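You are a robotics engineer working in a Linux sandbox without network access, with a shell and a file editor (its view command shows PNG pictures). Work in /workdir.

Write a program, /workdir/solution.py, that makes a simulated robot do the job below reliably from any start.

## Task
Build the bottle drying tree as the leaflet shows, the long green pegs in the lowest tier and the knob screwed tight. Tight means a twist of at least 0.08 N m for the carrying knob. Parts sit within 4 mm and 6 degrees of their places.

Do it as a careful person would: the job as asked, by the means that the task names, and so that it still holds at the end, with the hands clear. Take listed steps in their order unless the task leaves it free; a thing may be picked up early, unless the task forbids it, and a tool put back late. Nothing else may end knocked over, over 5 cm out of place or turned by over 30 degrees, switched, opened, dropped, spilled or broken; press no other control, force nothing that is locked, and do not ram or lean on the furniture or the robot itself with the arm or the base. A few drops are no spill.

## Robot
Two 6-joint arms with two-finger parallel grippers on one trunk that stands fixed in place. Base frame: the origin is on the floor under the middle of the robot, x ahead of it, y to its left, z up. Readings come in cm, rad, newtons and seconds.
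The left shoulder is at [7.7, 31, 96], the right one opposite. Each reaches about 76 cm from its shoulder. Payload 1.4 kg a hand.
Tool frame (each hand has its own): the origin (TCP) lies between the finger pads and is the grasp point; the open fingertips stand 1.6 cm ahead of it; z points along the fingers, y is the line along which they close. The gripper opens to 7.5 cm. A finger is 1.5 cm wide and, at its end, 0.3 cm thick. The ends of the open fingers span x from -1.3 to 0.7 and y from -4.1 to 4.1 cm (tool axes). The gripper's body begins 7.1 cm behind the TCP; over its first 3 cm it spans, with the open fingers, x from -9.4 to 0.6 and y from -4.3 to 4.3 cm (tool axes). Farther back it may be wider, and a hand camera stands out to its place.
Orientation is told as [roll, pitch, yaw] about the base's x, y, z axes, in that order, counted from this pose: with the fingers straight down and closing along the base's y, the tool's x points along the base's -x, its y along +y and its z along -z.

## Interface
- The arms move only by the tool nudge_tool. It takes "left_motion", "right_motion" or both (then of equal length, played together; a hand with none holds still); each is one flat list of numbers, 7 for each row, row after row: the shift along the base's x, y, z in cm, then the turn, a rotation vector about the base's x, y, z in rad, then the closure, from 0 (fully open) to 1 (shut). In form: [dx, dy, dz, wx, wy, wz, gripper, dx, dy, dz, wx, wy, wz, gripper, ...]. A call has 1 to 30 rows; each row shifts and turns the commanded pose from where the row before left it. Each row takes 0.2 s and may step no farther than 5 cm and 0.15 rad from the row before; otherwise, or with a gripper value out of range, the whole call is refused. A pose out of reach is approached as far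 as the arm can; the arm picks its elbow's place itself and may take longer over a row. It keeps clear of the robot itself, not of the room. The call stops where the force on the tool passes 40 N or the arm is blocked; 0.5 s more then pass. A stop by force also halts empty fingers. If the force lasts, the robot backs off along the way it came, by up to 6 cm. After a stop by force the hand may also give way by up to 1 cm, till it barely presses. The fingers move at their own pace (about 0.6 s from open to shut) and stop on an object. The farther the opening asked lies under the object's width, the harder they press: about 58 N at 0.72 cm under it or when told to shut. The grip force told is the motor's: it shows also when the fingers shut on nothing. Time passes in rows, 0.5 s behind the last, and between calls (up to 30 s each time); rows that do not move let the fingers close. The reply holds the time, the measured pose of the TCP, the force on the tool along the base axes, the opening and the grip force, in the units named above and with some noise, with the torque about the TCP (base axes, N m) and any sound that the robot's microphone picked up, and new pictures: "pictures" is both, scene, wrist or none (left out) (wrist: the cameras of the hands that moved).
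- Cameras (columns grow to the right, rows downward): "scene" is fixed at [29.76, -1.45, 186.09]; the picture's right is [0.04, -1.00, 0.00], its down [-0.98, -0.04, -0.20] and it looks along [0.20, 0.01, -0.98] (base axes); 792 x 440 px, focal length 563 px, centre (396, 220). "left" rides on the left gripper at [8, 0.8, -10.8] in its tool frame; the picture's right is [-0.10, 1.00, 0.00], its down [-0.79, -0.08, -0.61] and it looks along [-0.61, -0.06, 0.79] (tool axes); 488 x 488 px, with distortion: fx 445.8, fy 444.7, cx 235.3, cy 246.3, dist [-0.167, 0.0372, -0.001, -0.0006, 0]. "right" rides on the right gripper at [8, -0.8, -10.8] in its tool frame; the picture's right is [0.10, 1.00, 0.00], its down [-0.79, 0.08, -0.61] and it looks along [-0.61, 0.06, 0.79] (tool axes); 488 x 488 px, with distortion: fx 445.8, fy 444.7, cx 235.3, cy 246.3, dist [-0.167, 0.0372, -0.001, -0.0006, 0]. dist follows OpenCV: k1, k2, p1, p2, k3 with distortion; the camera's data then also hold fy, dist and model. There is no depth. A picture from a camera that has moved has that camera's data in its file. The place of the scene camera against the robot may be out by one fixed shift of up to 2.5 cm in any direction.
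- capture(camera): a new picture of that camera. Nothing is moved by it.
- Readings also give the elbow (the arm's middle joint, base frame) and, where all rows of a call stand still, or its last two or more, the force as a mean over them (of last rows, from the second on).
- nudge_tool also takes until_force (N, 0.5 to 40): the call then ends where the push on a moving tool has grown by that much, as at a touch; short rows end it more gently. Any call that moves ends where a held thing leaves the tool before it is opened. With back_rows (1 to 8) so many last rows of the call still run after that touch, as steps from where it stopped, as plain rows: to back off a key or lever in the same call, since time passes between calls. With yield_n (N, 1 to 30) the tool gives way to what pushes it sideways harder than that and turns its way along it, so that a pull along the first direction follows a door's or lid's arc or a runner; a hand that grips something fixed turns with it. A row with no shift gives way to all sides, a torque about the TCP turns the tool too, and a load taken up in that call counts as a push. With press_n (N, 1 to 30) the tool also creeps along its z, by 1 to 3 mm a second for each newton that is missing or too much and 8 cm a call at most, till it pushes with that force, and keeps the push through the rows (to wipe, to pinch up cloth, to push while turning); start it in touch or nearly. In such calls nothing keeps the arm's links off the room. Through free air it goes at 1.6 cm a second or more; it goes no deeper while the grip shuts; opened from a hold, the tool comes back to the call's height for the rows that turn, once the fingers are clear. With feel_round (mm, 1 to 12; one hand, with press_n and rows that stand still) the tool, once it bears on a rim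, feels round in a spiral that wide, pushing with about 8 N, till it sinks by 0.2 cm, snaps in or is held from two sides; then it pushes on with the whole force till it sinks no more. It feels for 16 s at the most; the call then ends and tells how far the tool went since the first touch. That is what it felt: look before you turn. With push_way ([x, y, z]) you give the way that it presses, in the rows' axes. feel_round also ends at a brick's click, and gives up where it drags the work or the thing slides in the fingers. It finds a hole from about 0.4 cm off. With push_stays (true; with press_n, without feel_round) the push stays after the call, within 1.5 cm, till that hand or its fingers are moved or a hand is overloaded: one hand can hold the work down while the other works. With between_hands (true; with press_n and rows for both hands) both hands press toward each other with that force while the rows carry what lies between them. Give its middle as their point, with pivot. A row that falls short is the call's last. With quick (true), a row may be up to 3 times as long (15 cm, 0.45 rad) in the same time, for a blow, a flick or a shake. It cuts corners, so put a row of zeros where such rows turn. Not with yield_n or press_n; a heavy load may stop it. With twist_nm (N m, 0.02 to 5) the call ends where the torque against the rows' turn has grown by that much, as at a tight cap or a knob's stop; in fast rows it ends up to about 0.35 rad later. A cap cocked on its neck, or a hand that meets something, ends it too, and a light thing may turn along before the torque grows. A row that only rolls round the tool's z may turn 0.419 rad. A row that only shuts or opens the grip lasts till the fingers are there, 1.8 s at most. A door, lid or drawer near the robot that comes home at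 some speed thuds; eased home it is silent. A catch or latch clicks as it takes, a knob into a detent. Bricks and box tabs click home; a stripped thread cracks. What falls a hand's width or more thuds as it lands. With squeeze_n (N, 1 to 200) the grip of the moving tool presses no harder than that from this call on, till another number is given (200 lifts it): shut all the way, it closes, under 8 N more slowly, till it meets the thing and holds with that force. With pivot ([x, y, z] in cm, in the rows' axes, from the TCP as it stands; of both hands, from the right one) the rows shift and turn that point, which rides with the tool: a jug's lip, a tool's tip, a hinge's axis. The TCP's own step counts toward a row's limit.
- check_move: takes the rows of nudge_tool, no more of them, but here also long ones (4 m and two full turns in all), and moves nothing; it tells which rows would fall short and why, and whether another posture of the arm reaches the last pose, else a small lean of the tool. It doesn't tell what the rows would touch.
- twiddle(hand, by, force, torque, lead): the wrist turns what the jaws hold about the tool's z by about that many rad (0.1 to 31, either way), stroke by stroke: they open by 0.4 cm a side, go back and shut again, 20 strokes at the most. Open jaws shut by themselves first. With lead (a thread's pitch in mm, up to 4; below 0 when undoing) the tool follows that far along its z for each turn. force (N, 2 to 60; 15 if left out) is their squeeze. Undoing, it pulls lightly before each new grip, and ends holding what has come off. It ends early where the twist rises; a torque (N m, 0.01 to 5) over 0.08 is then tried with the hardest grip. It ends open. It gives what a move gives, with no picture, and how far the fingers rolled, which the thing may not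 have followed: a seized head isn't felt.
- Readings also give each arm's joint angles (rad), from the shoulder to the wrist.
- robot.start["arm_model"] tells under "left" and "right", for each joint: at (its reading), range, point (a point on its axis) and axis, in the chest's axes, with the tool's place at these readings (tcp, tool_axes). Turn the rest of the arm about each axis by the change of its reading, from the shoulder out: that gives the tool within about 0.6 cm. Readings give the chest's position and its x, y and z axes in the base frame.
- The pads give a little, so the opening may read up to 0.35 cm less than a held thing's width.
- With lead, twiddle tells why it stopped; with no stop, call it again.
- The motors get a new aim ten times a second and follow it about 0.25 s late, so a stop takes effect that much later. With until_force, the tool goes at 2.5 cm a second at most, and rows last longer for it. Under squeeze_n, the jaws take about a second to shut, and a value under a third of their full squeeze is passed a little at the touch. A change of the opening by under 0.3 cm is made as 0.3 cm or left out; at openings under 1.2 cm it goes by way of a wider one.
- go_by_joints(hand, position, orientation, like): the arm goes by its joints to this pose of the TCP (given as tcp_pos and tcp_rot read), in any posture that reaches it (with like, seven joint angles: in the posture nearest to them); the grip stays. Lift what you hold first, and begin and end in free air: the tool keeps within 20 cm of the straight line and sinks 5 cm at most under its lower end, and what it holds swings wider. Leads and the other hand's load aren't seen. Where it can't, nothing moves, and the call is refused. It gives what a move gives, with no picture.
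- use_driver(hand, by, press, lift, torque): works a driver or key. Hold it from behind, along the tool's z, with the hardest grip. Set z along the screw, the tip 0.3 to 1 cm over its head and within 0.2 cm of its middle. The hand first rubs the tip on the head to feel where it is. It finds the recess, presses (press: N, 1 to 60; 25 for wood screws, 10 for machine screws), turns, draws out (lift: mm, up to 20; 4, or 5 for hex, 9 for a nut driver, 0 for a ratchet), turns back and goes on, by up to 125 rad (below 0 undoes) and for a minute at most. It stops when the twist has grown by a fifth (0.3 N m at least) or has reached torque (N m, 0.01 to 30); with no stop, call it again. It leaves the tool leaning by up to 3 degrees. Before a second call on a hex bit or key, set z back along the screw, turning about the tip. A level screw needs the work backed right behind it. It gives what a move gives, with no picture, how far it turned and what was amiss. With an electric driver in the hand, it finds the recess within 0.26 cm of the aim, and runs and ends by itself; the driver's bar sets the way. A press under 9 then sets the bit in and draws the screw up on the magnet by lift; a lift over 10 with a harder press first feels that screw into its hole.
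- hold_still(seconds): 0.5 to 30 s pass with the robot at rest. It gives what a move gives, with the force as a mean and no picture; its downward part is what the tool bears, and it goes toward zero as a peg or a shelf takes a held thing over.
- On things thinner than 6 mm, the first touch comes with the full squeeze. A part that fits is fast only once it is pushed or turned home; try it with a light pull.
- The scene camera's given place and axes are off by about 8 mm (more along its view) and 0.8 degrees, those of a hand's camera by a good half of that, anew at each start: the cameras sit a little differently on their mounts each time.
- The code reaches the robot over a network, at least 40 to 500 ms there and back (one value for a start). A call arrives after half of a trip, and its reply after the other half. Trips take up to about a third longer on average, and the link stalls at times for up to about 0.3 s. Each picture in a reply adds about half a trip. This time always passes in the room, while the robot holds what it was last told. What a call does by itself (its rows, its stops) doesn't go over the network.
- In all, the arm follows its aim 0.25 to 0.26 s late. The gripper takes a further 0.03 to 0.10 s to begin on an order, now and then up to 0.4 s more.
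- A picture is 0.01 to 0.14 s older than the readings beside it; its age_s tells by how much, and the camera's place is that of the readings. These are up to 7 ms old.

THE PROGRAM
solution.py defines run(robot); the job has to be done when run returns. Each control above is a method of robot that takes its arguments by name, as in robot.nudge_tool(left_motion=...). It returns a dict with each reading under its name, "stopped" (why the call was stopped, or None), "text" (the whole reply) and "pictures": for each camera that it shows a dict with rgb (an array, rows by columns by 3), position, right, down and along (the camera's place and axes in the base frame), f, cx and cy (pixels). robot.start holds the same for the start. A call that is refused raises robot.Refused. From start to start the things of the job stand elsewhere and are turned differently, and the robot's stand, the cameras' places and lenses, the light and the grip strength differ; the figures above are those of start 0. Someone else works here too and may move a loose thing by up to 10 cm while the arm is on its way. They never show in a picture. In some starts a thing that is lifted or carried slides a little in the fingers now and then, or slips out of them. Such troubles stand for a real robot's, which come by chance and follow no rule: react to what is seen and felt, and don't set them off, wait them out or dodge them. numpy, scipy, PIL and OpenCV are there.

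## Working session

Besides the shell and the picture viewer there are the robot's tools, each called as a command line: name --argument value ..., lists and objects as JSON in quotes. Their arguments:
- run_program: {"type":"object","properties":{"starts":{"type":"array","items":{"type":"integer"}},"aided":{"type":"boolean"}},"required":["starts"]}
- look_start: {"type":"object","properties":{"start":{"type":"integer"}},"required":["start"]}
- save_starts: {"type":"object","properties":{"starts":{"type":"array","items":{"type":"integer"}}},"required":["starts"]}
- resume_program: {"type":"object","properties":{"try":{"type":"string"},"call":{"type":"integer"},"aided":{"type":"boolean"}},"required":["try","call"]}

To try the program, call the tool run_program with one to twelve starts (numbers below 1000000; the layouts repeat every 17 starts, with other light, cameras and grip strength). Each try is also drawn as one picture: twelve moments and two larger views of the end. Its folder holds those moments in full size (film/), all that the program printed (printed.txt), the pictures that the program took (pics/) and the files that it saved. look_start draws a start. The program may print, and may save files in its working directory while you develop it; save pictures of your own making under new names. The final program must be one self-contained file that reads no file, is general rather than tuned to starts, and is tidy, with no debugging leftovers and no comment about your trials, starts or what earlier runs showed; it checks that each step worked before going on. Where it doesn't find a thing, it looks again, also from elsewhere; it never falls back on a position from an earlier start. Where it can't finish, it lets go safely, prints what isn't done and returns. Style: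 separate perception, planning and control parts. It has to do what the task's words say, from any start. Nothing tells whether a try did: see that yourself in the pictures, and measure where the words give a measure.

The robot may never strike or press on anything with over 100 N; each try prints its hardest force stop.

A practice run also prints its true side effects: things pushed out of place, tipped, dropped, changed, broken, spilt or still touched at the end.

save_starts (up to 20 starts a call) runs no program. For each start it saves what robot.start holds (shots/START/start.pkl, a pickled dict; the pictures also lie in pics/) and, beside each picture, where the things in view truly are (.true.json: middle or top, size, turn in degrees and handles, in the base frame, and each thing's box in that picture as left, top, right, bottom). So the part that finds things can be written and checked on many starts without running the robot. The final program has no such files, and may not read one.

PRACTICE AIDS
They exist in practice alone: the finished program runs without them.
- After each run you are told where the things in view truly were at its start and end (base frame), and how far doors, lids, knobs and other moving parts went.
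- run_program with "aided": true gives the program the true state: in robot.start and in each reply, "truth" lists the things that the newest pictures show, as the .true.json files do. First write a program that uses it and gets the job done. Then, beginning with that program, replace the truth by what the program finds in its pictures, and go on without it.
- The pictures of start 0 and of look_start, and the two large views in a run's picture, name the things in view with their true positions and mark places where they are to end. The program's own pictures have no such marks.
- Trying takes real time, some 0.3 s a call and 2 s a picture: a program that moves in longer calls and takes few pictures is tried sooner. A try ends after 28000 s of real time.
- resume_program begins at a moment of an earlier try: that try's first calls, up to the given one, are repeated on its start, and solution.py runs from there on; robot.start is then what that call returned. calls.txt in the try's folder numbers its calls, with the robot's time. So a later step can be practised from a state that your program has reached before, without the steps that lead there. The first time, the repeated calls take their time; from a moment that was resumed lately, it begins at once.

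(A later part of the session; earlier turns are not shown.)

```bash
cd /workdir && cat src/h_control.py hooks.py build.py x2.py x3.py x4.py
```

```text
# =============================================================================
# Control 1: moving soft joints exactly, in spite of their friction
# =============================================================================

FULL_SQUEEZE = 200


class Trouble(Exception):
    """A step that did not work out."""


def eased(rows):
    """Shares of a way that takes about so many rows, gentle at both ends."""
    shares = np.linspace(0, 1, int(1.15 * rows) + 3)[1:]
    return 0.5 * shares + 0.25 * (1 - np.cos(np.pi * shares))


class Friction:
    """How far the aim of each joint has to lead the joint for it to move: a bias, and a band to either side."""

    def __init__(self, chain):
        self.chain = chain
        self.state = np.zeros((6, 2))
        self.cov = np.tile(np.diag([0.005, 0.003]) ** 2, (6, 1, 1))

    def band(self, q):
        load = np.abs(self.chain.gravity(q))
        usual = np.array([5.0, 3.0, 3.0, 6.0, 10.0, 9.0]) + np.array([0.0, 1.1, 1.4, 4.0, 5.0, 0.0]) * load
        return np.maximum(usual * 1e-3 + self.state[:, 1], 0.001)

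    def lead(self, q, ways):
        return self.state[:, 0] + ways * self.band(q)

    def learn(self, q, lead, ways, travel):
        """Takes in the leads at which the joints that were driven have come to rest."""
        self.cov += np.diag([0.003, 0.0015]) ** 2 * min(travel, 1.5)
        surprise = np.clip(lead - self.lead(q, ways), -0.012, 0.012)
        for k in np.flatnonzero(ways):
            row = np.array([1.0, ways[k]])
            gain = self.cov[k] @ row / (row @ self.cov[k] @ row + 0.003 ** 2)
            self.state[k] += gain * surprise[k]
            self.cov[k] -= np.outer(gain, row @ self.cov[k])


class Hand:
    """Drives one arm along true postures."""

    ROW_SHIFT, ROW_TURN, CALL_ROWS = 4.5, 0.14, 30
    ASTRAY = np.repeat([2.0, 0.07], 3)

    def __init__(self, rig, arm):
        self.rig, self.arm, self.side = rig, arm, arm.side
        self.aim = arm.chain.tool(arm.reading)
        self.friction = Friction(arm.chain)
        self.closure, self.squeeze, self.grips, self.unsure = 0.0, FULL_SQUEEZE, None, False

    def lead(self):
        return self.arm.chain.solve(self.aim) - self.arm.reading

    def play(self, aims, **options):
        """Sends the aim through the given poses."""
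        rows, here = [], self.aim
        for aim in aims:
            step = gap(aim, here)
            count = int(max(np.linalg.norm(step[:3]) / self.ROW_SHIFT, np.linalg.norm(step[3:]) / self.ROW_TURN)) + 1
            rows += [step / count] * count
            here = aim
        for first in range(0, len(rows), self.CALL_ROWS):
            batch = rows[first:first + self.CALL_ROWS]
            motion = [float(value) for row in batch for value in (*row, self.closure)]
            reply = self.rig.call("nudge_tool", **{self.side + "_motion": motion}, **options)
            if reply["stopped"] or "out of reach" in reply["text"]:
                self.aim, self.unsure = self.arm.chain.tool(self.arm.reading), not reply["stopped"]
                raise Trouble(f"the {self.side} arm didn't get there: {reply['stopped'] or 'out of reach'}")
            for row in batch:
                self.aim = stepped(self.aim, row)

    def follow(self, postures, free=True):
        """Goes through postures that lie a row apart. `free` says that nothing is touched, so friction can be learnt."""
        arm = self.arm
        start, here, lead, drive = arm.reading, arm.posture(), self.lead(), arm.drive
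        aims, runs = [], np.zeros(6)
        for posture in postures:
            ways = np.sign(posture - here) * (np.abs(posture - here) > 2e-5)
            turning = np.abs(np.where(ways != 0, self.friction.lead(here, ways), lead) - lead) > 0.008
            if turning.any() and np.abs(posture - here) @ JOINT_REACH < 3.0:
                aims.append(arm.reading_for(here, drive) + np.where(turning, self.friction.lead(here, 0.8 * ways), lead))
            runs = np.where(ways * runs < 0, 0.0, runs) + posture - here
            drive = np.where(ways != 0, ways, drive)
            lead = np.where(ways != 0, self.friction.lead(posture, ways), lead)
            aims.append(arm.reading_for(posture, drive) + lead)
            here = posture
        arm.drive = drive
        self.play(arm.chain.tool(np.array(aims + aims[-1:])))
        ways = np.sign(runs) * (np.abs(runs) > 0.015)
        usual = np.where(ways != 0, self.friction.lead(arm.reading, ways), self.lead())
        _lead(self, ways, usual, free)
        if free and (self.unsure or np.linalg.norm(gap(self.aim, arm.chain.tool(arm.reading + usual)) / self.ASTRAY) > 1):
            self.aim, self.unsure = arm.chain.tool(arm.reading + usual), not ways.all()
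        elif free:
            self.friction.learn(arm.reading, self.lead(), ways, np.linalg.norm(arm.reading - start))

    def travel(self, route, pace=4.0):
        """Goes straight in the joints from posture to posture."""
        postures, here = [], self.arm.posture()
        for there in route:
            shares = eased(np.linalg.norm((there - here) * JOINT_REACH) / pace)
            postures += [here + share * (there - here) for share in shares] + [there]
            here = there
        self.follow(postures[:-1])

    def glide(self, goal, pace=1.0, free=True):
        """Takes the tool straight to the goal."""
        start = self.arm.pose()
        step = gap(goal, start)
        shares = eased(max(np.linalg.norm(step[:3]), 15 * np.linalg.norm(step[3:])) / pace)
        self.follow(self.arm.solve(np.array([stepped(start, step * share) for share in shares])), free)

    def run_up(self, start, goal):
        """Comes to the goal from a start close by, with every joint under way, which repeats better than a small step."""
        first, last = self.arm.solve(start), self.arm.solve(goal)
        more = np.sign(last - first) * np.maximum(self.friction.band(last) - np.abs(last - first), 0)
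        left = np.array([1.0, 1.0, 1.0, 0.75, 0.52, 0.33, 0.18, 0.08, 0.02, 0.0])[:, None]
        self.follow(last + left * (first - last) - left ** 3 * more, free=False)

    def open_to(self, opening, squeeze=FULL_SQUEEZE):
        """Sets the fingers and returns the width at which they have come to rest."""
        self.closure = float(np.clip(1 - opening / FULL_OPENING, 0, 1))
        options = {"squeeze_n": squeeze} if opening == 0 and squeeze != self.squeeze else {}
        self.squeeze = options.get("squeeze_n", self.squeeze)
        self.play([self.aim] * 3, **options)
        return self.arm.opening

    def twist(self):
        """The torque about the upright that the tool bears, in N m."""
        return self.rig.reply[self.side + "_ft_torque"][2]


class Rig:
    """The robot's controls and cameras, with every reading passed on to the world."""

    def __init__(self, robot, world):
        self.robot, self.world, self.reply = robot, world, robot.start
        self.hands = {side: Hand(self, arm) for side, arm in world.arms.items()}

    def call(self, control, **arguments):
        self.reply = getattr(self.robot, control)(**arguments)
        for arm in self.world.arms.values():
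            arm.take(self.reply)
        return self.reply

    def sight(self, name):
        picture = self.robot.capture(camera=name)["pictures"][name]
        if name == "scene":
            return Sight(self.world, self.world.scene_camera, picture)
        self.world.arms[name].take_camera(picture)
        return Sight(self.world, self.world.arms[name].camera, picture)
# ---- development hooks (never part of the final program) ----
import pickle, json, os, time, sys
np.set_printoptions(precision=2, suppress=True, linewidth=170)
DEV = dict(calls=0, n=0, job=None, truth={}, verbose=1)
def _log(*a):
    if not a: return
    with open('log.txt', 'a') as f: print(*a, file=f)
class Counted:
    def __init__(s, robot): s.r = robot; s.start = robot.start
    def __getattr__(s, name):
        f = getattr(s.r, name)
        def g(**kw):
            DEV['calls'] += 1
            r = f(**kw)
            if r.get('truth'):
                DEV['truth'] = r['truth']
                if kw.get('camera') == 'scene':
                    with open('truth.txt', 'a') as f_: print(DEV['calls'], json.dumps(r['truth']), file=f_)
            if r.get('stopped'): _log('STOPPED', DEV['calls'], name, r['stopped'])
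            if name != 'capture':
                extra = [l for l in r['text'].split('\n') if l.split(':')[0].replace('left_','').replace('right_','') not in ('time_s','tcp_pos','tcp_rot','force','ft_torque','grip_width','grip_force','joint angles','elbow','chest position','chest axes','mean force') and 'joints allow' not in l]
                if extra: _log('TEXT', DEV['calls'], name, extra)
            return r
        return g
_play = Hand.play
def play(self, aims, **o):
    _play(self, aims, **o)
    if DEV['verbose'] > 1:
        r = self.rig.reply
        _log(f"   P{DEV['calls']} {self.side} q{self.arm.reading} lead{np.round(self.lead()*1e3)} bias{np.round(self.friction.state[:,0]*1e3)} F{r[self.side+'_force']} T{r[self.side+'_ft_torque']} w{self.arm.opening}")
Hand.play = play
def _lead(hand, ways, usual, free):
    g = gap(hand.aim, hand.arm.chain.tool(hand.arm.reading + usual))
    with open('leads.txt', 'a') as f: print(json.dumps([DEV['calls'], hand.side, bool(free), hand.arm.reading.tolist(), hand.lead().tolist(), ways.tolist(), usual.tolist(), g.tolist(), bool(hand.arm.world.held_by(hand.arm))]), file=f)
    if free and np.linalg.norm(g / hand.ASTRAY) > 1: _log('ASTRAY', DEV['calls'], hand.side, g)
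def _name(p): return f"{p.kind.replace(' ','_')}{p.world.kit.index(p)}"
_measure = Sight.measure
def measure(self, part, spread=None):
    before = inv(self.camera.pose()) @ part.pose()
    ok = _measure(self, part, spread); f = self.fits[part]
    if f.share > 0:
        g = gap(f.frame, before)
        _log(f"   c{DEV['calls']} {_name(part):12s} {'ok ' if ok else 'BAD'} sh{f.share:.2f} q{f.quality:.2f} t{f.tint:.2f} s{f.surprise:.1f} mm{np.round(g[:3]*10,1)} deg{np.round(np.degrees(g[3:]),1)}")
        if not hasattr(self, 'marks'):
            self.marks = []; self.name = f"ov/{DEV['calls']:03d}"; os.makedirs('ov', exist_ok=True)
            cv2.imwrite(self.name + '.jpg', self.view.rgb[:, :, ::-1], [cv2.IMWRITE_JPEG_QUALITY, 92])
        self.marks.append((_name(part), ok, f.outline.at(f.frame)[0] if len(f.outline.points) else np.zeros((0, 2))))
        pickle.dump(self.marks, open(self.name + '.pkl', 'wb'))
    return ok
Sight.measure = measure
_lose = Body.lose
def lose(self):
    _log('LOSE', DEV['calls'], _name(self), self.pose()[:3, 3]); _lose(self)
Body.lose = lose
_adopt = Sight.adopt
def adopt(self, part, frame, turning):
    _log('ADOPT', DEV['calls'], _name(part), frame[:3, 3], round(np.degrees(heading(frame)))); _adopt(self, part, frame, turning)
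Sight.adopt = adopt
def report(job):
    w = job.world
    for a in w.arms.values():
        sd = np.sqrt(np.diag(w.cov))[a.slot]
        _log(a.side, 'off', 1000 * a.errors[:6], 'sd', 1000 * sd[:6], '\n   lash', 1000 * a.errors[12:18], 'flex', 1000 * a.errors[18:21], 'base', a.errors[21:24], 'cam', gap(a.camera.local, a.mount) * [1, 1, 1, 1000, 1000, 1000])
    for p in w.parts:
        if p.kind not in ('green', 'white'): _log(_name(p), p.pose()[:3, 3], round(np.degrees(heading(p.pose())), 1))
    _log('table', w.table.local[2, 3])
def checkpoint(job, tag):
    robot, job.rig.robot = job.rig.robot, None
    reply, job.rig.reply = job.rig.reply, None
    class P(pickle.Pickler):
        def reducer_override(s, o):
            if isinstance(o, type) and globals().get(o.__name__) is o and o.__module__ == __name__: return eval, (f"__import__('builtins').CLASSES['{o.__name__}']",)
            return NotImplemented
    os.makedirs('ck', exist_ok=True)
    P(open(f"ck/{DEV['calls']}.pkl", 'wb')).dump(job); job.rig.robot, job.rig.reply = robot, reply
    _log(f"== CHECKPOINT {DEV['calls']} {tag} t={reply['time_s'] if reply else 0} cpu={time.process_time():.0f}")
def restore(path, robot=None):
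    import builtins
    builtins.CLASSES = globals()
    job = pickle.load(open(path, 'rb')); job.rig.robot = robot
    DEV['calls'] = int(os.path.basename(path)[:-4]); return job
import glob,sys
def source(upto='z'):
    return ''.join(open(f).read() for f in sorted(glob.glob('/workdir/src/*.py')) if f.split('/')[-1][0]<=upto)
if __name__=='__main__':
    s=source()
    if len(sys.argv)>1: s+='\n\n'+''.join(open('/workdir/'+f).read()+'\n' for f in sys.argv[1:])
    open('/workdir/solution.py','w').write(s); print(len(s.splitlines()),'lines')
def run(robot):
    job = Job(Counted(robot))
    job.build(); report(job); print('done', job.done)
def upgrade(job):
    job.doubted, job.done = set(), False
    for m in job.world.members:
        if isinstance(m, Body): m.seat = None
    for p in job.world.kit:
        if p.parent in job.world.kit:
            seats = RACK_SEATS if p.parent.kind == 'rack' else PEG_SEATS if p.kind in PEG_LENGTHS else [DISH_SEAT if p.parent.kind == 'dish' else TIER_SEAT]
            s = min(seats, key=lambda s: np.linalg.norm(s[:3, 3] - p.local[:3, 3]))
            p.seat = min(s @ spins(2 * np.pi, 36), key=lambda f: np.linalg.norm(gap(f, p.local)[3:]))
def run(robot):
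    job = restore('/workdir/runs/015_start21/ck/558.pkl', Counted(robot))
    job.rig.reply = robot.start; upgrade(job)
    job.build(); report(job); print('done', job.done)
def run(robot):
    job = Job(Counted(robot)); w = job.world
    rnd = np.random.default_rng(int(abs(robot.start['left_tcp_pos'][0]) * 100))
    job.step(); job.step()
    if not job.plan.tiers(): job.step()
    tier = job.plan.tiers()[0]
    kinds = ['green'] * 2 + ['white'] * 4 + ['green'] * 2 + ['white'] * 4 + ['tier', 'top tier', 'knob']
    call = job.rig.call
    for n, kind in enumerate(kinds):
        try:
            picks = job.plan.picks(kind)
            up = {'green': 0, 'white': 7.5 * rnd.integers(1, 3), 'tier': 0, 'top tier': 7.5, 'knob': 15}[kind]
            seats = [shift(EZ * up) @ s for s in (PEG_SEATS if kind in PEG_LENGTHS else [TIER_SEAT])]
            t = job.plan.transfer(kind, picks, tier, seats)
            if t is None: _log('NOWAY', kind); continue
            hand = job.pick(t[1]); part = t[1].part
            seat = job.plan.seating(hand.arm, part, tier, seats)
            if seat is None: seat = t[2]
            goal = hand.arm.solve(tier.pose() @ seat @ shift(EZ * (FITTINGS[kind].depth + HOVER)) @ inv(part.local))
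            share = rnd.uniform(0.05, 0.9); start = part.pose()[:3, 3]; state = {}
            def cut(control, **a):
                m = a[hand.side + '_motion']
                if 'k' not in state: state['k'] = int(share * len(m) / 7)
                for k in range(max(state['k'], 0), len(m) // 7): m[7 * k + 6] = 1 - (hand.grips.width + 1.5) / 7.5
                state['k'] -= len(m) // 7
                return call(control, **a)
            job.rig.call = cut; part.lose()
            try: job.go(hand, goal)
            except Trouble as e: _log('TROUBLE', e)
            job.rig.call = call
            hand.open_to(7.0); hand.grips = None
            job.park(hand); job.rig.call('hold_still', seconds=3)
            job.look('scene')
            _log('DROP', DEV['calls'], _name(part), round(share, 2), 'from', start, 'up', up)
            checkpoint(job, 'drop')
        except Trouble as e:
            _log('TROUBLE', DEV['calls'], e); job.recover(); job.park(*job.hands)
    for place in np.array(SEARCH_PLACES + [w.dish.pose()[:3, 3]] * 2):
        hand = job.nearest_hand(place); job.park(job.other(hand))
        for sight in job.tour(hand, place, 2, (34.0, 42.0), (45, 55, 65, 80), []): checkpoint(job, 'view ' + hand.side)
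    job.park(*job.hands)
```

```bash
cd /workdir && cat src/i_job.py
```

```text
# =============================================================================
# Control 2: looking, taking, seating and screwing
# =============================================================================

TIGHT_TWIST, THREAD_PITCH, KNOB_SQUEEZE = 0.08, 0.175, 20


class Skills:
    def __init__(self, robot):
        self.world = World(robot.start)
        self.rig, self.stock, self.plan = Rig(robot, self.world), Stock(self.world), Planner(self.world)
        self.hands, self.doubted = list(self.rig.hands.values()), set()

    # ----- moving and looking -----

    def hand_of(self, arm):
        return self.rig.hands[arm.side]

    def other(self, hand):
        return next(each for each in self.hands if each is not hand)

    def nearest_hand(self, place):
        return min(self.hands, key=lambda hand: np.linalg.norm(place - hand.arm.chain.root))

    def go(self, hand, posture):
        route = Room(self.world, hand.arm, hand.arm.opening).route(posture)
        if route is None:
            raise Trouble(f"the {hand.side} arm has no free way")
        hand.travel(route)

    def park(self, *hands):
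        """Takes hands out of the way; one that holds something stays over the table."""
        for hand in hands:
            posture = LADEN if self.world.held_by(hand.arm) else PARKED
            if np.abs(hand.arm.posture() - posture).max() > 0.15:
                self.go(hand, posture)

    def look(self, camera, parts=None):
        """Takes a picture and measures the given parts in it, or else all but the pegs; the big ones first."""
        sight = self.rig.sight(camera)
        if parts is None:
            parts = sorted((part for part in self.world.parts if part.shape.girth > 2), key=lambda part: -part.shape.girth)
        for part in parts:
            sight.measure(part)
        return sight

    def tour(self, hand, target, count, distances, elevations, visited):
        """Pictures of a place from postures that are easy, yet unlike those visited."""
        for _ in range(count):
            postures, costs, _ = viewpoints(self.world, hand.arm, target, distances, elevations)
            if not len(postures):
                return
            if visited:
                costs = costs - 1.5 * np.linalg.norm(postures[:, None] - visited, axis=2).min(1)
            visited.append(postures[costs.argmin()])
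            self.go(hand, visited[-1])
            yield self.look(hand.side)

    def post(self, helper, hand, frame):
        """Sets the helping hand's camera to watch the other hand's work along the frame's z."""
        marks = carry(frame, np.arange(5)[:, None] * EZ)
        posture = watching_post(self.world, helper.arm, marks.mean(0), marks, hand.arm.camera.pose()[:3, 3])
        if posture is not None:
            self.go(helper, posture)

    def watch(self, hands, part, base):
        """Measures a part and what it goes on. Tells whether each of the two was seen by one of the cameras."""
        sights = [self.look(hand.side, self.world.under(base) + [base, part]) for hand in hands]
        return [any(sight.fits[each].sound for sight in sights) for each in (part, base)]

    def jolt(self, part, across, yaw):
        """Allows for an unseen move of the thing on the table that a part belongs to."""
        (self.world.under(part) + [part])[0].loosen(spread_of(across, 0.0, 0.0, yaw))

    # ----- taking a part and putting it down -----

    def reach_for(self, grasp):
        """Brings the open fingers round a part, after a look from close by."""
        hand, arm, part = self.hand_of(grasp.arm), grasp.arm, grasp.part
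        hand.open_to(grasp.grips.opening)
        self.go(hand, arm.solve(part.pose() @ grasp.tool @ shift(-EZ * STAND_OFF)))
        if not self.look(hand.side, self.world.under(part) + [part]).fits[part].sound:
            self.doubted.add(part)
            raise Trouble(f"the {part.kind} is not seen where it was")
        goal, hand.grips = part.pose() @ grasp.tool, grasp.grips
        hand.glide(goal @ shift(-EZ * 2.5), 1.5)
        hand.glide(goal, 0.7)
        _log("REACH", _name(part), (inv(goal) @ arm.pose())[:3, 3] * 10)
        return hand

    def shut(self, hand, part, squeeze=FULL_SQUEEZE):
        width = hand.open_to(0.0, squeeze)
        if not -0.5 < width - hand.grips.width < 0.3:
            raise Trouble(f"the fingers shut to {width:.1f} cm on the {part.kind}")

    def withdraw(self, hand):
        """Opens the fingers and draws them back from what they were round."""
        hand.open_to(hand.grips.opening)
        hand.glide(hand.arm.pose() @ shift(-EZ * STAND_OFF), 1.5)
        hand.grips = None

    def pick(self, grasp):
        hand, arm, part, handle = self.reach_for(grasp), grasp.arm, grasp.part, grasp.grips.handle
        self.shut(hand, part)
        self.jolt(part, 0.15, 0.02)
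        grip = inv(arm.pose()) @ part.pose() @ handle
        grip[1, 3] = 0.0
        grip[:3, :3] = aligning(grip[:3, 2], unit(grip[:3, 2] * [1, 0, 1])) @ grip[:3, :3]
        part.attach(arm, grip @ inv(handle), 0.0)
        self.loosen_grip(hand, part)
        hand.glide(shift(EZ * LIFT) @ arm.pose(), 0.8, free=False)
        return hand

    def loosen_grip(self, hand, part, scale=1.0):
        """Allows for a slide of the held part between the pads."""
        spread, axis = np.diag(np.square([0.25, 0.08, 0.25, 0.015, 0.05, 0.015])), (part.local @ hand.grips.handle)[:3, 2]
        if FITTINGS[part.kind].symmetry == 4:
            spread[3:, 3:] += 0.04 ** 2 * np.outer(axis, axis)
        part.loosen(spread * scale ** 2, hand.grips.handle[:3, 3])

    def see_held(self, hand, part, base, watchers):
        """Measures how the part lies in the fingers, searching ever more widely, and where its base stands."""
        for scale in (1.0, 3.0, 6.0):
            self.loosen_grip(hand, part, scale)
            part_seen, base_seen = self.watch(watchers, part, base)
            if part_seen:
                return base_seen
        raise Trouble(f"the {part.kind} is not seen in the hand")

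    def set_down(self, hand, part):
        """Stands the held part on a free and handy place of the table."""
        world, arm = self.world, hand.arm
        spot = self.plan.spot(arm, part, part.local, hand.grips)
        if spot is None:
            raise Trouble(f"there is no place to put the {part.kind} down")
        place = inv(world.table.pose()) @ spot[1]
        self.go(hand, arm.solve(shift(EZ * HOVER) @ spot[1] @ inv(part.local)))
        self.loosen_grip(hand, part, 2.0)
        self.look(hand.side, [part])
        hand.glide(shift(-EZ * 0.3) @ spot[1] @ inv(part.local), 0.5, free=False)
        hand.open_to(hand.grips.opening)
        part.attach(world.table, place, spread_of(0.4, 0.01, 0.002, 0.1))
        self.withdraw(hand)
        if not self.look(hand.side, [part]).fits[part].sound:
            raise Trouble(f"the {part.kind} is not seen where it was put down")

    # ----- putting a part into its seat -----

    def enter(self, hand, part, base, seat):
        """Carries the held part over its seat and starts it in."""
        arm, helper, fitting = hand.arm, self.other(hand), FITTINGS[part.kind]
        mouth, trim = seat @ shift(EZ * fitting.depth), np.zeros(3)

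        def tool_at(height):
            return base.pose() @ mouth @ shift(trim + EZ * height) @ inv(part.local)

        def offset():
            return (inv(base.pose() @ mouth) @ part.pose())[:3, 3]

        self.go(hand, arm.solve(tool_at(HOVER)))
        self.post(helper, hand, base.pose() @ mouth)
        for attempt in range(5):
            if not self.see_held(hand, part, base, [helper, hand]):
                raise Trouble(f"the {base.kind} is not seen where it was")
            if Room(self.world, arm, arm.opening).slack(arm.solve(np.array([tool_at(1.8), tool_at(-fitting.depth)]))).min() < -0.03:
                raise Trouble(f"the {part.kind} has slid in the fingers")
            _log("seen", offset() * 10)
            hand.glide(tool_at(1.8), 0.7)
            for gain in (0.9, 0.5):
                hand.run_up(tool_at(1.8), tool_at(0.5))
                miss = offset() - EZ * 0.5
                trim -= gain * miss * [1, 1, 0.5]
                _log("rehearsed", miss * 10)
                if gain > 0.8:
                    self.watch([helper], part, base)
            hand.run_up(tool_at(1.4), tool_at(-0.6))
            _log("ENTER", _name(part), attempt, offset() * 10)
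            if offset()[2] < -fitting.started:
                return
            hand.glide(tool_at(1.8), 0.7, free=False)
            self.jolt(base, 0.2, 0.015)
        raise Trouble(f"the {part.kind} doesn't go in")

    def insert(self, hand, part, base, seat):
        """Puts the held part into its seat; the knob is only started on its thread."""
        arm, helper, fitting, is_knob = hand.arm, self.other(hand), FITTINGS[part.kind], part.kind == "knob"
        self.enter(hand, part, base, seat)
        for beyond in (0.2, 0.5):
            if is_knob:
                pivot = part.pose()[:3, 3]
                angle = self.plan.free_turn(arm, pivot, arm.pose(), [part])
                hand.glide(arc(pivot, arm.pose(), -angle, [1.0], -beyond * EZ)[0, 0], 1.2, free=False)
            else:
                hand.glide(base.pose() @ seat @ shift(-EZ * beyond) @ inv(part.local), 0.4, free=False)
            self.jolt(base, 0.3, 0.02)
            self.see_held(hand, part, base, [helper, hand] if is_knob else [helper])
            place = inv(base.pose() @ seat) @ part.pose()
            height, aside = place[2, 3], np.hypot(*carry(place, EZ * fitting.depth)[:2])
            _log("BOTTOM", place[:3, 3] * 10, aside * 10)
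            if is_knob or height < 0.25:
                break
        if aside > 0.8 or height > fitting.depth - fitting.started:
            hand.glide(shift((base.pose() @ seat)[:3, 2] * (fitting.depth + 2.0)) @ arm.pose(), 0.7, free=False)
            raise Trouble(f"the {part.kind} has missed its seat")
        hand.open_to(hand.grips.opening)
        part.settle(base, seat, spread_of(0.04, 0.15, 0.02, 0.03 if fitting.symmetry == 4 else 0.0), height * is_knob)
        self.doubted.add(part)
        self.withdraw(hand)
        self.jolt(base, 0.15, 0.01)
        if self.watch([helper, hand], part, base)[0]:
            self.doubted.remove(part)
        _log("SEATED", _name(part), part not in self.doubted, part.misfit() * [10, 10, 10, 57, 57, 57])
        self.park(helper, hand)

    # ----- moving the tree, and screwing -----

    def move_tree(self, angle, drift):
        """Turns and shifts the tree on the table by its uppermost tier, as far as one easy stroke goes."""
        world, dish = self.world, self.world.dish
        for angle, drift in [(share * np.clip(angle, -QUARTER, QUARTER), share * drift) for share in (1.0, 0.7, 0.5, 0.3)]:
            grasp = self.plan.turning(angle, drift)
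            if grasp and grasp.cost < 3 * EASY:
                break
        if grasp is None:
            raise Trouble("the tree can't be moved")
        _log("MOVE", np.degrees(angle), drift, grasp.arm.side, grasp.cost)
        hand, arm, tier = self.reach_for(grasp), grasp.arm, grasp.part
        self.shut(hand, tier)
        shares = eased(max(abs(angle) / 0.08, np.linalg.norm(drift) / 0.7))
        run = arc(dish.pose()[:3, 3], arm.pose(), angle, shares, drift)[0]
        hand.follow(arm.solve(run), free=False)
        dish.local = shift(drift) @ dish.local @ spin(EZ * angle)
        dish.loosen(spread_of(0.4 + 0.04 * np.linalg.norm(drift), 0.0, 0.0, 0.07))
        tier.loosen(spread_of(0.02, 0.1, 0.005, 0.04))
        self.withdraw(hand)
        self.look(hand.side, world.under(tier) + [tier])
        self.park(hand)

    def follow_tree(self, turned):
        """Measures the tree after a stroke on its knob, and tells how far it has turned along."""
        dish, before = self.world.dish, heading(self.world.dish.pose())
        for tier in self.plan.tiers():
            tier.settle(tier.parent, tier.seat, spread_of(0.03, 0.03, 0.008, 0.02))
        self.jolt(dish, 0.4, 0.0)
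        self.look("scene", [dish]).find_turn(-np.arange(0.0, turned + 0.1, 0.1))
        return wrap(before - heading(dish.pose()))

    def screw(self, knob):
        """Turns the knob down stroke by stroke, till it twists far harder than it has to or takes the tree along."""
        stroke = self.plan.stroke(knob)
        if stroke is None:
            raise Trouble("the knob can't be reached for turning")
        grasp, sweep = stroke
        _log("STROKE", grasp.arm.side, np.degrees(sweep), np.degrees(np.arccos(-grasp.tool[2, 2])), grasp.cost)
        first = pose(knob.pose()[:3, :3]) @ grasp.tool
        hand, idle, signs, blind = self.reach_for(grasp), [], 0, 0

        def tool_at(angle, sink=0.0):
            return shift(knob.pose()[:3, 3] - sink * EZ) @ spin(-EZ * angle) @ first

        for _ in range(int(2.0 * STUD_HEIGHT / THREAD_PITCH * 2 * np.pi / sweep)):
            high = knob.misfit()[2] > THREAD_PITCH
            self.shut(hand, knob, KNOB_SQUEEZE)
            hand.glide(tool_at(sweep, 0.2), 1.5, free=False)
            twist = hand.twist() - np.median(idle or [0.05])
            idle += [hand.twist()] if high else []
            hand.open_to(grasp.grips.opening)
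            followed = self.follow_tree(sweep)
            signs = signs + 1 if twist > 2 * TIGHT_TWIST or followed > 0.3 * sweep else 0
            _log("SCREW", round(knob.misfit()[2] * 10, 2), "twist", round(twist, 2), "followed", round(np.degrees(followed), 1), signs, blind)
            if signs == 2 or blind == 3:
                break
            hand.glide(tool_at(0.0), 1.8)
            knob.loosen(spread_of(0.02, 0.05, 0.005, 0.0))
            blind = 0 if self.look(hand.side, [knob.parent, knob]).fits[knob].sound else blind + 1
            if np.linalg.norm(gap(tool_at(0.0), hand.arm.pose())[:3]) > 0.3:
                hand.glide(tool_at(0.0))
        self.withdraw(hand)
        self.park(hand)
        if signs < 2:
            raise Trouble("the knob hasn't come tight")


# =============================================================================
# The job
# =============================================================================

MOST_STEPS, MOST_SETBACKS = 90, 6
SEARCH_PLACES = [(x, y, TABLE_HEIGHT) for y in (-15.0, -42.0, 15.0, 42.0) for x in (42.0, 66.0)]


class Job(Skills):
    def __init__(self, robot):
        super().__init__(robot)
        self.calibrated, self.homings, self.tight, self.done = False, 0, False, False

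    def take_stock(self):
        """Makes sure of where everything stands, looking again from elsewhere for what is missing."""
        world, stock = self.world, self.stock
        self.park(*self.hands)
        sight = self.rig.sight("scene")
        stock.check(sight)
        stock.gather(sight)
        if world.dish.placed and not self.calibrated:
            self.calibrate()
        self.inspect()
        if world.lost():
            self.search()
        for part in stock.unclear():
            hand = self.nearest_hand(part.pose()[:3, 3])
            for sight in self.tour(hand, carry(part.pose(), 4 * EZ), 2, (26.0, 30.0, 36.0), (35, 45, 55), []):
                stock.note(sight)
            self.park(hand)
        for part in stock.unclear():
            part.lose()
        if world.lost():
            raise Trouble("not found: " + ", ".join(part.kind for part in world.lost()))
        stock.conclude()

    def calibrate(self):
        """Learns how the arms and their cameras differ from their readings, in views of the kit from all round."""
        for hand in self.hands:
            visited, middle = [], carry(self.world.dish.pose(), 4 * EZ)
            tours = [(middle, 1, (40.0,), (50, 60)), (middle, 5, (30.0, 38.0, 46.0), (35, 50, 65, 80))]
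            tours += [(carry(part.pose(), 4 * EZ), 1 if part.kind == "knob" else 2, (26.0, 30.0), (35, 45, 55))
                      for part in self.world.of_kind("rack", "bare tier", "knob") if self.nearest_hand(part.pose()[:3, 3]) is hand]
            for tour in tours:
                for sight in self.tour(hand, *tour, visited):
                    self.stock.note(sight)
            self.park(hand)
        self.calibrated = True

    def inspect(self):
        """Looks from several sides at the parts that are in doubt, and gives up those that are not there."""
        unseen, misses = [part for part in self.world.parts if part in self.doubted], collections.Counter()
        for hand in self.hands:
            target = unseen and np.mean([carry(part.pose(), 3 * EZ) for part in unseen], 0).tolist()
            for sight in self.tour(hand, np.array(target), 3, (30.0, 36.0, 42.0), (20, 35, 50), []) if unseen else ():
                for part in [part for part in unseen if part not in sight.fits]:
                    sight.measure(part)
                misses.update(part for part in unseen if sight.misses(part))
                unseen = [part for part in unseen if not sight.fits[part].sound]
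                if not unseen:
                    break
            self.park(hand)
        _log(*["INSPECTED", len(self.doubted), [(_name(part), misses[part]) for part in unseen]] * bool(self.doubted))
        self.doubted.clear()
        for part in unseen:
            if misses[part] > 1:
                part.lose()

    def search(self):
        """Looks over the table with the hands' cameras."""
        for place in np.array(SEARCH_PLACES):
            hand = self.nearest_hand(place)
            self.park(self.other(hand))
            for sight in self.tour(hand, place, 1 if self.world.lost() else 0, (40.0, 48.0), (45, 55, 65), []):
                self.stock.gather(sight)
        self.park(*self.hands)

    def bring(self, kind, base, seats):
        """Takes the next part, or first turns the tree or fetches the part where that makes it easier."""
        plan, is_peg = self.plan, kind in PEG_LENGTHS
        picks = plan.picks(kind)
        transfer = plan.transfer(kind, picks, base, seats)
        _log("BRING", kind, transfer and (round(transfer[0], 2), _name(transfer[1].part), transfer[1].arm.side, round(np.degrees(np.arccos(-transfer[1].tool[2, 2])))))
        if is_peg and (transfer is None or transfer[0] > EASY):
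            angle = plan.turn_for(kind, picks, base, seats, transfer)
            if angle:
                return self.move_tree(angle, np.clip(plan.way_home(), -2.0, 2.0))
        if transfer:
            return self.place(self.pick(transfer[1]), base, seats)
        grasp = None if is_peg else plan.fetching(plan.loose(kind))
        if grasp is None:
            raise Trouble(f"no {kind} can be brought to the tree")
        _log("FETCH", _name(grasp.part), grasp.arm.side, grasp.cost, grasp.grips.width)
        self.set_down(self.pick(grasp), grasp.part)

    def place(self, hand, base, seats):
        """Seats what the hand holds, or puts it by if that can't be done from this grip."""
        part = self.world.held_by(hand.arm)
        seat = self.plan.seating(hand.arm, part, base, seats)
        if seat is not None and hand.grips is FITTINGS[part.kind].grips and self.plan.setbacks % 3 < 2:
            self.insert(hand, part, base, seat)
        else:
            self.put_by(hand, part)

    def put_by(self, hand, part):
        if part.kind not in PEG_LENGTHS:
            return self.set_down(hand, part)
        for rack in sorted(self.world.of_kind("rack"), key=lambda rack: np.linalg.norm(rack.pose()[:3, 3] - hand.arm.chain.root)):
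            seat = self.plan.seating(hand.arm, part, rack, self.plan.free_seats(rack))
            if seat is not None:
                return self.insert(hand, part, rack, seat)
        raise Trouble(f"there is no place to put the {part.kind} peg by")

    def step(self):
        """Does the next thing that the leaflet asks for."""
        self.take_stock()
        wanted, tiers = self.plan.wanted(), self.plan.tiers()
        holder = next((hand for hand in self.hands if self.world.held_by(hand.arm)), None)
        if holder and wanted and self.world.held_by(holder.arm).kind == wanted[0]:
            self.place(holder, *wanted[1:])
        elif holder:
            self.put_by(holder, self.world.held_by(holder.arm))
        elif tiers and self.homings < 3 and np.linalg.norm(self.plan.way_home()) > 3.5:
            self.homings += 1
            self.move_tree(0.0, self.plan.way_home())
        elif wanted:
            self.bring(*wanted)
        elif not self.tight:
            self.screw(self.world.of_kind("knob")[0])
            self.tight, self.doubted = True, set(self.world.tree())
            for part in self.world.tree()[1:]:
                part.settle(part.parent, part.seat, spread_of(0.05, 0.15, 0.015, 0.02 * ("tier" in part.kind)))
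        else:
            self.done = True
            for part in self.world.tree()[1:]:
                _log("FINAL", _name(part), part.misfit() * [10, 10, 10, 57, 57, 57])

    def recover(self):
        """After trouble: notes what has left the fingers, and frees a hand that is round something."""
        for hand in self.hands:
            part = self.world.held_by(hand.arm)
            if part and hand.open_to(0.0) < 0.5 * hand.grips.width:
                part.lose()
                hand.grips = None
            elif part is None and hand.grips:
                self.withdraw(hand)

    def build(self):
        troubled = False
        for _ in range(MOST_STEPS):
            try:
                if troubled:
                    self.recover()
                self.step()
                troubled, self.plan.setbacks = False, 0
                checkpoint(self, "step")
            except Trouble as trouble:
                print("Setback:", trouble)
                _log("TROUBLE", DEV["calls"], trouble)
                troubled, self.plan.setbacks = True, self.plan.setbacks + 1
                checkpoint(self, "trouble")
            if self.done or self.plan.setbacks > MOST_SETBACKS:
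                break
```

```bash
cd /workdir && diff old/src3/e_vision.py src/e_vision.py | grep '^<' | head -120; cat t31.py t35.py ed.py summ.py; ls runs
```

```text
<             r, g, b = np.moveaxis(self.smooth, 2, 0)
<             top = self.smooth.max(2) + 6
<             red, pale = (r - np.maximum(g, b)) / top, ramp(self.smooth.min(2) / top, 0.55, 0.72)
<             self._colours = {"red": ramp(red, 0.3, 0.5),
<                              "green": ramp((g - (r + 2 * b) / 3) / top, 0.13, 0.25) * ramp((g - r) / top, 0.0, 0.08),
<                              "wood": ramp((r - b) / top, 0.2, 0.33) * ramp(red, 0.42, 0.32) * ramp(red, 0.06, 0.14),
<                              "black": ramp(light, 0.72, 0.55) * ramp(red, 0.3, 0.15) * ramp(g - b, 22, 12),
<         bins = np.round(np.arctan2(normals[:, 1], normals[:, 0]) * 8 / np.pi).astype(int) % 8
< class PlanView:
<     """A view laid onto a level plane, to find things of known shape that stand anywhere on the table."""
<     CELL, CORNER, SIZE = 0.4, np.array([18.0, -70.0]), (210, 350)
< 
<     def __init__(self, view, camera, height, blockers):
<         """`camera` and `blockers` are given in the table's frame."""
<         self.view, self.camera, self.height = view, camera, height
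<         cells = np.moveaxis(np.indices(self.SIZE), 0, -1) * self.CELL + self.CORNER
<         self.points = np.concatenate([cells, np.full(self.SIZE + (1,), height)], 2)
<         self.within = (np.hypot(cells[..., 0], np.maximum(np.abs(cells[..., 1]) - 30, 0)) < 92) & (np.abs(cells[..., 1]) < 64)
<         local = carry(inv(camera), self.points)
<         self.pixels = view.project(local)
<         self.known = view.sample(view.valid, self.pixels) * (local[..., 2] > 2)
<         coarse = self.points[1::2, 1::2]
<         hidden = np.array([blockers.hide(self._on_table(row), camera[:3, 3], -0.5) for row in coarse], np.float32)
<         self.known *= 1 - cv2.resize(hidden, self.SIZE[::-1], interpolation=cv2.INTER_NEAREST)
< 
<     def _on_table(self, points):
<         eye = self.camera[:3, 3]
<         return eye + (points - eye) * eye[2] / (eye[2] - self.height)
< 
<     def matches(self, shape, stances, most=8):
<         """The likeliest places of the shape in one of the given stances: (overlap, pose), the best first."""
<         colour = (self.view.sample(self.view.colour(shape.colour), self.pixels) * self.known).astype(np.float32)
<         extent = max(np.abs(carry(stance, shape.outline(50 * EZ)[0])[:, :2]).max() for stance in stances)
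<         half, play = int((extent + 3) / self.CELL), int((2 + extent / 4) / self.CELL)
<         heat = cv2.GaussianBlur(colour, (0, 0), 0.4 * extent / self.CELL)
<         tops = (heat == cv2.dilate(heat, np.ones((play, play)))) & (heat > 0.15) & self.within
<         peaks = cv2.connectedComponentsWithStats(tops.astype(np.uint8))[3][1:, ::-1].astype(int)
<         border = half + play
<         colour, known = np.pad(colour, border), np.pad(self.known.astype(np.float32), border)
<         grid = np.moveaxis(np.indices((2 * half + 1,) * 2), 0, -1).reshape(-1, 2) - half
<         found = []
<         for i, j in sorted(peaks.tolist(), key=lambda peak: -heat[tuple(peak)])[:most]:
<             seed, window = self.points[i, j], np.s_[i:i + 2 * border + 1, j:j + 2 * border + 1]
<             rays = self._on_table(seed + np.c_[grid * self.CELL, np.zeros(len(grid))])
<             best = (0.0, None)
<                 frame = shift(seed[0], seed[1], 0.0) @ stance
<                 mask = shape.solids.moved(frame).hide(rays, self.camera[:3, 3]).reshape(2 * half + 1, -1).astype(np.float32)
<                 near = cv2.dilate(mask, np.ones((13, 13)))
<                 inside, shown, around = (cv2.matchTemplate(image[window], pattern, cv2.TM_CCORR)
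<                                          for image, pattern in ((colour, mask), (known, mask), (colour, near)))
<                 overlap = inside / (np.maximum(shown, 0.6 * mask.sum()) + around - inside + 1)
<                 spot = np.unravel_index(overlap.argmax(), overlap.shape)
<                 if overlap[spot] > best[0]:
<                     best = float(overlap[spot]), shift(*(np.array(spot) - play) * self.CELL, 0.0) @ frame
<             if best[1] is not None:
<                 found.append(best)
<         return sorted(found, key=lambda match: -match[0])
<     def search(self, shape, stances):
<         """Where on the table the picture shows such a shape, beside the known parts: (sureness, pose), the surest first."""
<         table = self.world.table.pose()
<         height = np.mean(carry(stances[0], shape.core)[:, 2])
<         spread, found = self._found_spread(len(stances) > 1), []
<         for overlap, frame in PlanView(self.view, camera, height, blockers).matches(shape, stances):
<             if overlap > 0.5:
<                 fit = Fit(self.view, shape, inv(camera) @ frame, spread, blockers.moved(inv(camera)))
<                 if fit.quality > 0.5 and overlap + fit.quality > 1.25:
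<                     found.append((overlap + fit.quality, frame))
< 
<     def adopt(self, part, frame, turning):
<         """Takes a part to stand where a search has found it."""
<         part.attach(self.world.table, frame, spread_of(4.0, 0.01, 0.002, 0.5 if turning else 0.001))
<         self.measure(part, self._found_spread(turning))
< 
<     def _found_spread(self, turning):
<         axes = both(self.camera.pose()[:3, :3].T)
<         return axes @ spread_of(0.6, 1.0, 0.015, 0.15 if turning else 0.001) @ axes.T
import build, json, pickle, glob, sys, time
exec(build.source('z'))
from t30 import racks
np.set_printoptions(precision=2,suppress=True,linewidth=170)
for d in sorted(glob.glob('shots/*'),key=lambda d:int(d.split('/')[1]))[int(sys.argv[1])::2]:
    st=pickle.load(open(d+'/start.pkl','rb')); t=json.load(open(d+'/pics/000_scene.true.json'))
    w=World(st); s=Sight(w,w.scene_camera,st['pictures']['scene']); k=Stock(w)
    F={}
    old=Sight.search
    def search(self,shape,stances,*a,**kw):
        r=old(self,shape,stances,*a,**kw); F.setdefault(shape.colour+str(int(shape.girth)),[]).append([round(x[0],2) for x in r]); return r
    Sight.search=search; k.gather(s); Sight.search=old
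    T={'rack':[R[:2,3] for R in racks(t)],'bare dish':[x['centre'][:2] for x in t['things'] if 'dish' in x['name']],'bare tier':[x['centre'][:2] for x in t['things'] if 'tier' in x['name']]}
    bad=[(p.kind,p.pose()[:2,3].round().tolist()) for p in w.on(w.table) if p.kind in T and min([np.linalg.norm(p.pose()[:2,3]-q) for q in T[p.kind]]+[99])>5]
    tints=[round(s.fits[p].tint,2) for p in w.of_kind('rack')]
    if bad or w.lost() or min(tints+[1])<0.7 or '-v' in sys.argv: print(d,int(d.split('/')[1])%17,'lost',[p.kind for p in w.lost()],'bad',bad,'tints',tints,F.get('wood9'),F.get('black4'),flush=True)
import build, json, pickle, glob, sys, time
exec(build.source('z')); exec('import pickle,os\nDEV={}\ndef restore'+open('hooks.py').read().split('def restore')[1]); np.set_printoptions(precision=2,suppress=True)
from t32 import pic,picture_of
def lying(kind, tilt, twist=0.0, above=0.0):
    frame = spin(EY * np.radians(tilt)) @ spin(EZ * twist); middle = carry(frame, SHAPES[kind].core).mean(0)
    return shift(-middle[0], -middle[1], above - carry(frame, SHAPES[kind].points)[:, 2].min()) @ frame
ST={k:spins(np.pi,24)@lying(k,90,0,0.9) for k in PEG_LENGTHS}
for k in ('tier','top tier'): ST[k]=np.r_[spins(QUARTER,6),spins(2*np.pi,24)@lying(k,116,np.pi/4),spins(2*np.pi,24)@lying(k,58,np.pi/4)]
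ST['knob']=np.r_[spins(0,1),[lying('knob',180)],spins(2*np.pi,18)@lying('knob',90),spins(2*np.pi,18)@lying('knob',62)]
SP={'green':spread_of(1.0,1.5,0.15,0.1),'white':spread_of(1.0,1.5,0.15,0.1)}
NAME={'green':'long','white':'short','tier':'tree tier','top tier':'top tier','knob':'knob'}
for s in sys.argv[1:]:
    R=f'runs/022_start{s}'
    T=json.loads(open(R+'/truth.txt').read().strip().split('\n')[-1].split(' ',1)[1])
    cks=[l.split() for l in open(R+'/log.txt') if l.startswith('== CHECK')]
    views=[(int(c[2]),'scene') for c in cks if c[3]=='drop'][-1:]+[(int(c[2]),c[4]) for c in cks if c[3]=='view'][::2]
    for c,side in views:
        job=restore(f'{R}/ck/{c}.pkl'); w=job.world
        f=[picture_of(R,c)]
        sight=Sight(w,w.scene_camera if side=='scene' else w.arms[side].camera,pic(f[0]))
        off=np.array(next(t for t in T if 'dish' in t['name'])['centre'])-w.dish.pose()[:3,3]; off[2]=74-w.table.local[2,3]
        line=[]; t0=time.time()
        for kind in sorted({p.kind for p in w.lost()}):
            F=sight.search(SHAPES[kind],ST[kind],SP.get(kind,spread_of(0.7,0.7,0.12,0.15))); seen=[]
            for sure,frame,fit in F:
                m=carry(sight.camera.pose()@fit.frame,SHAPES[kind].core).mean(0)+off
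                if any(np.linalg.norm(m-x)<2.5 for x in seen): continue
                seen.append(m); d=min([np.linalg.norm(m-t['centre']) for t in T if NAME[kind] in t['name'] and (t['tilt']>8 or kind not in PEG_LENGTHS)]+[99])
                line.append(f"{kind[:3]}{'+' if d<3 else '!'}{sure:.2f}"+('' if d<3 else f"(q{fit.quality:.1f} sh{fit.share:.1f} c{fit.contrast():.1f} {m[:2].round()})"))
        print(s,c,side,f'{time.time()-t0:.0f}s',' '.join(line),flush=True)
def sub(path, a, b, n=1):
    s=open(path).read(); assert s.count(a)>=1, (path,a); assert n!=1 or s.count(a)==1,(path,a,s.count(a)); open(path,'w').write(s.replace(a,b))
def between(path, a, b, new):
    s=open(path).read(); i=s.index(a); j=s.index(b,i) if b else len(s); open(path,'w').write(s[:i]+new+s[j:])
J='src/i_job.py'
import sys,glob,re,numpy as np
for R in sorted(glob.glob('runs/'+sys.argv[1]+'*')):
    L=open(R+'/log.txt').read().split('\n'); g=lambda t:[l for l in L if l.startswith(t)]
    E=g('ENTER'); S=g('SCREW')
    print('##',R,'seated',len(g('SEATED')),'unseen',sum('False' in l for l in g('SEATED')),'retries',sum(l.split()[2]!='0' for l in E),'strokes',len(S),'moves',len(g('MOVE')),g('== CHECK')[-1][3:] if g('== CHECK') else '')
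    for l in L:
        if l.startswith(('TROUBLE','TEXT','ASTRAY','LOSE','FETCH','STRAY')) or (l.startswith('INSPECTED') and '[]' not in l): print('   ',l[:170])
    for l in S[-2:]: print('   ',l[:100])
    F=[np.array(l.split('[')[1].strip(']').split(),float) for l in g('FINAL')]
    if F: print('    final',len(F),np.abs(F).max(0).round(1))
002_start3
003_start4
004_start11
004_start4
005_start11
006_start11
007_start11
008_start11
009_start11
010_start11
011_start11
012_start11
013_start11
014_start11
015_start17
015_start21
015_start23
015_start27
016_start21
017_start21
018_start18
018_start19
018_start20
018_start22
018_start24
018_start25
018_start26
018_start29
022_start102
022_start122
022_start18
022_start29
```

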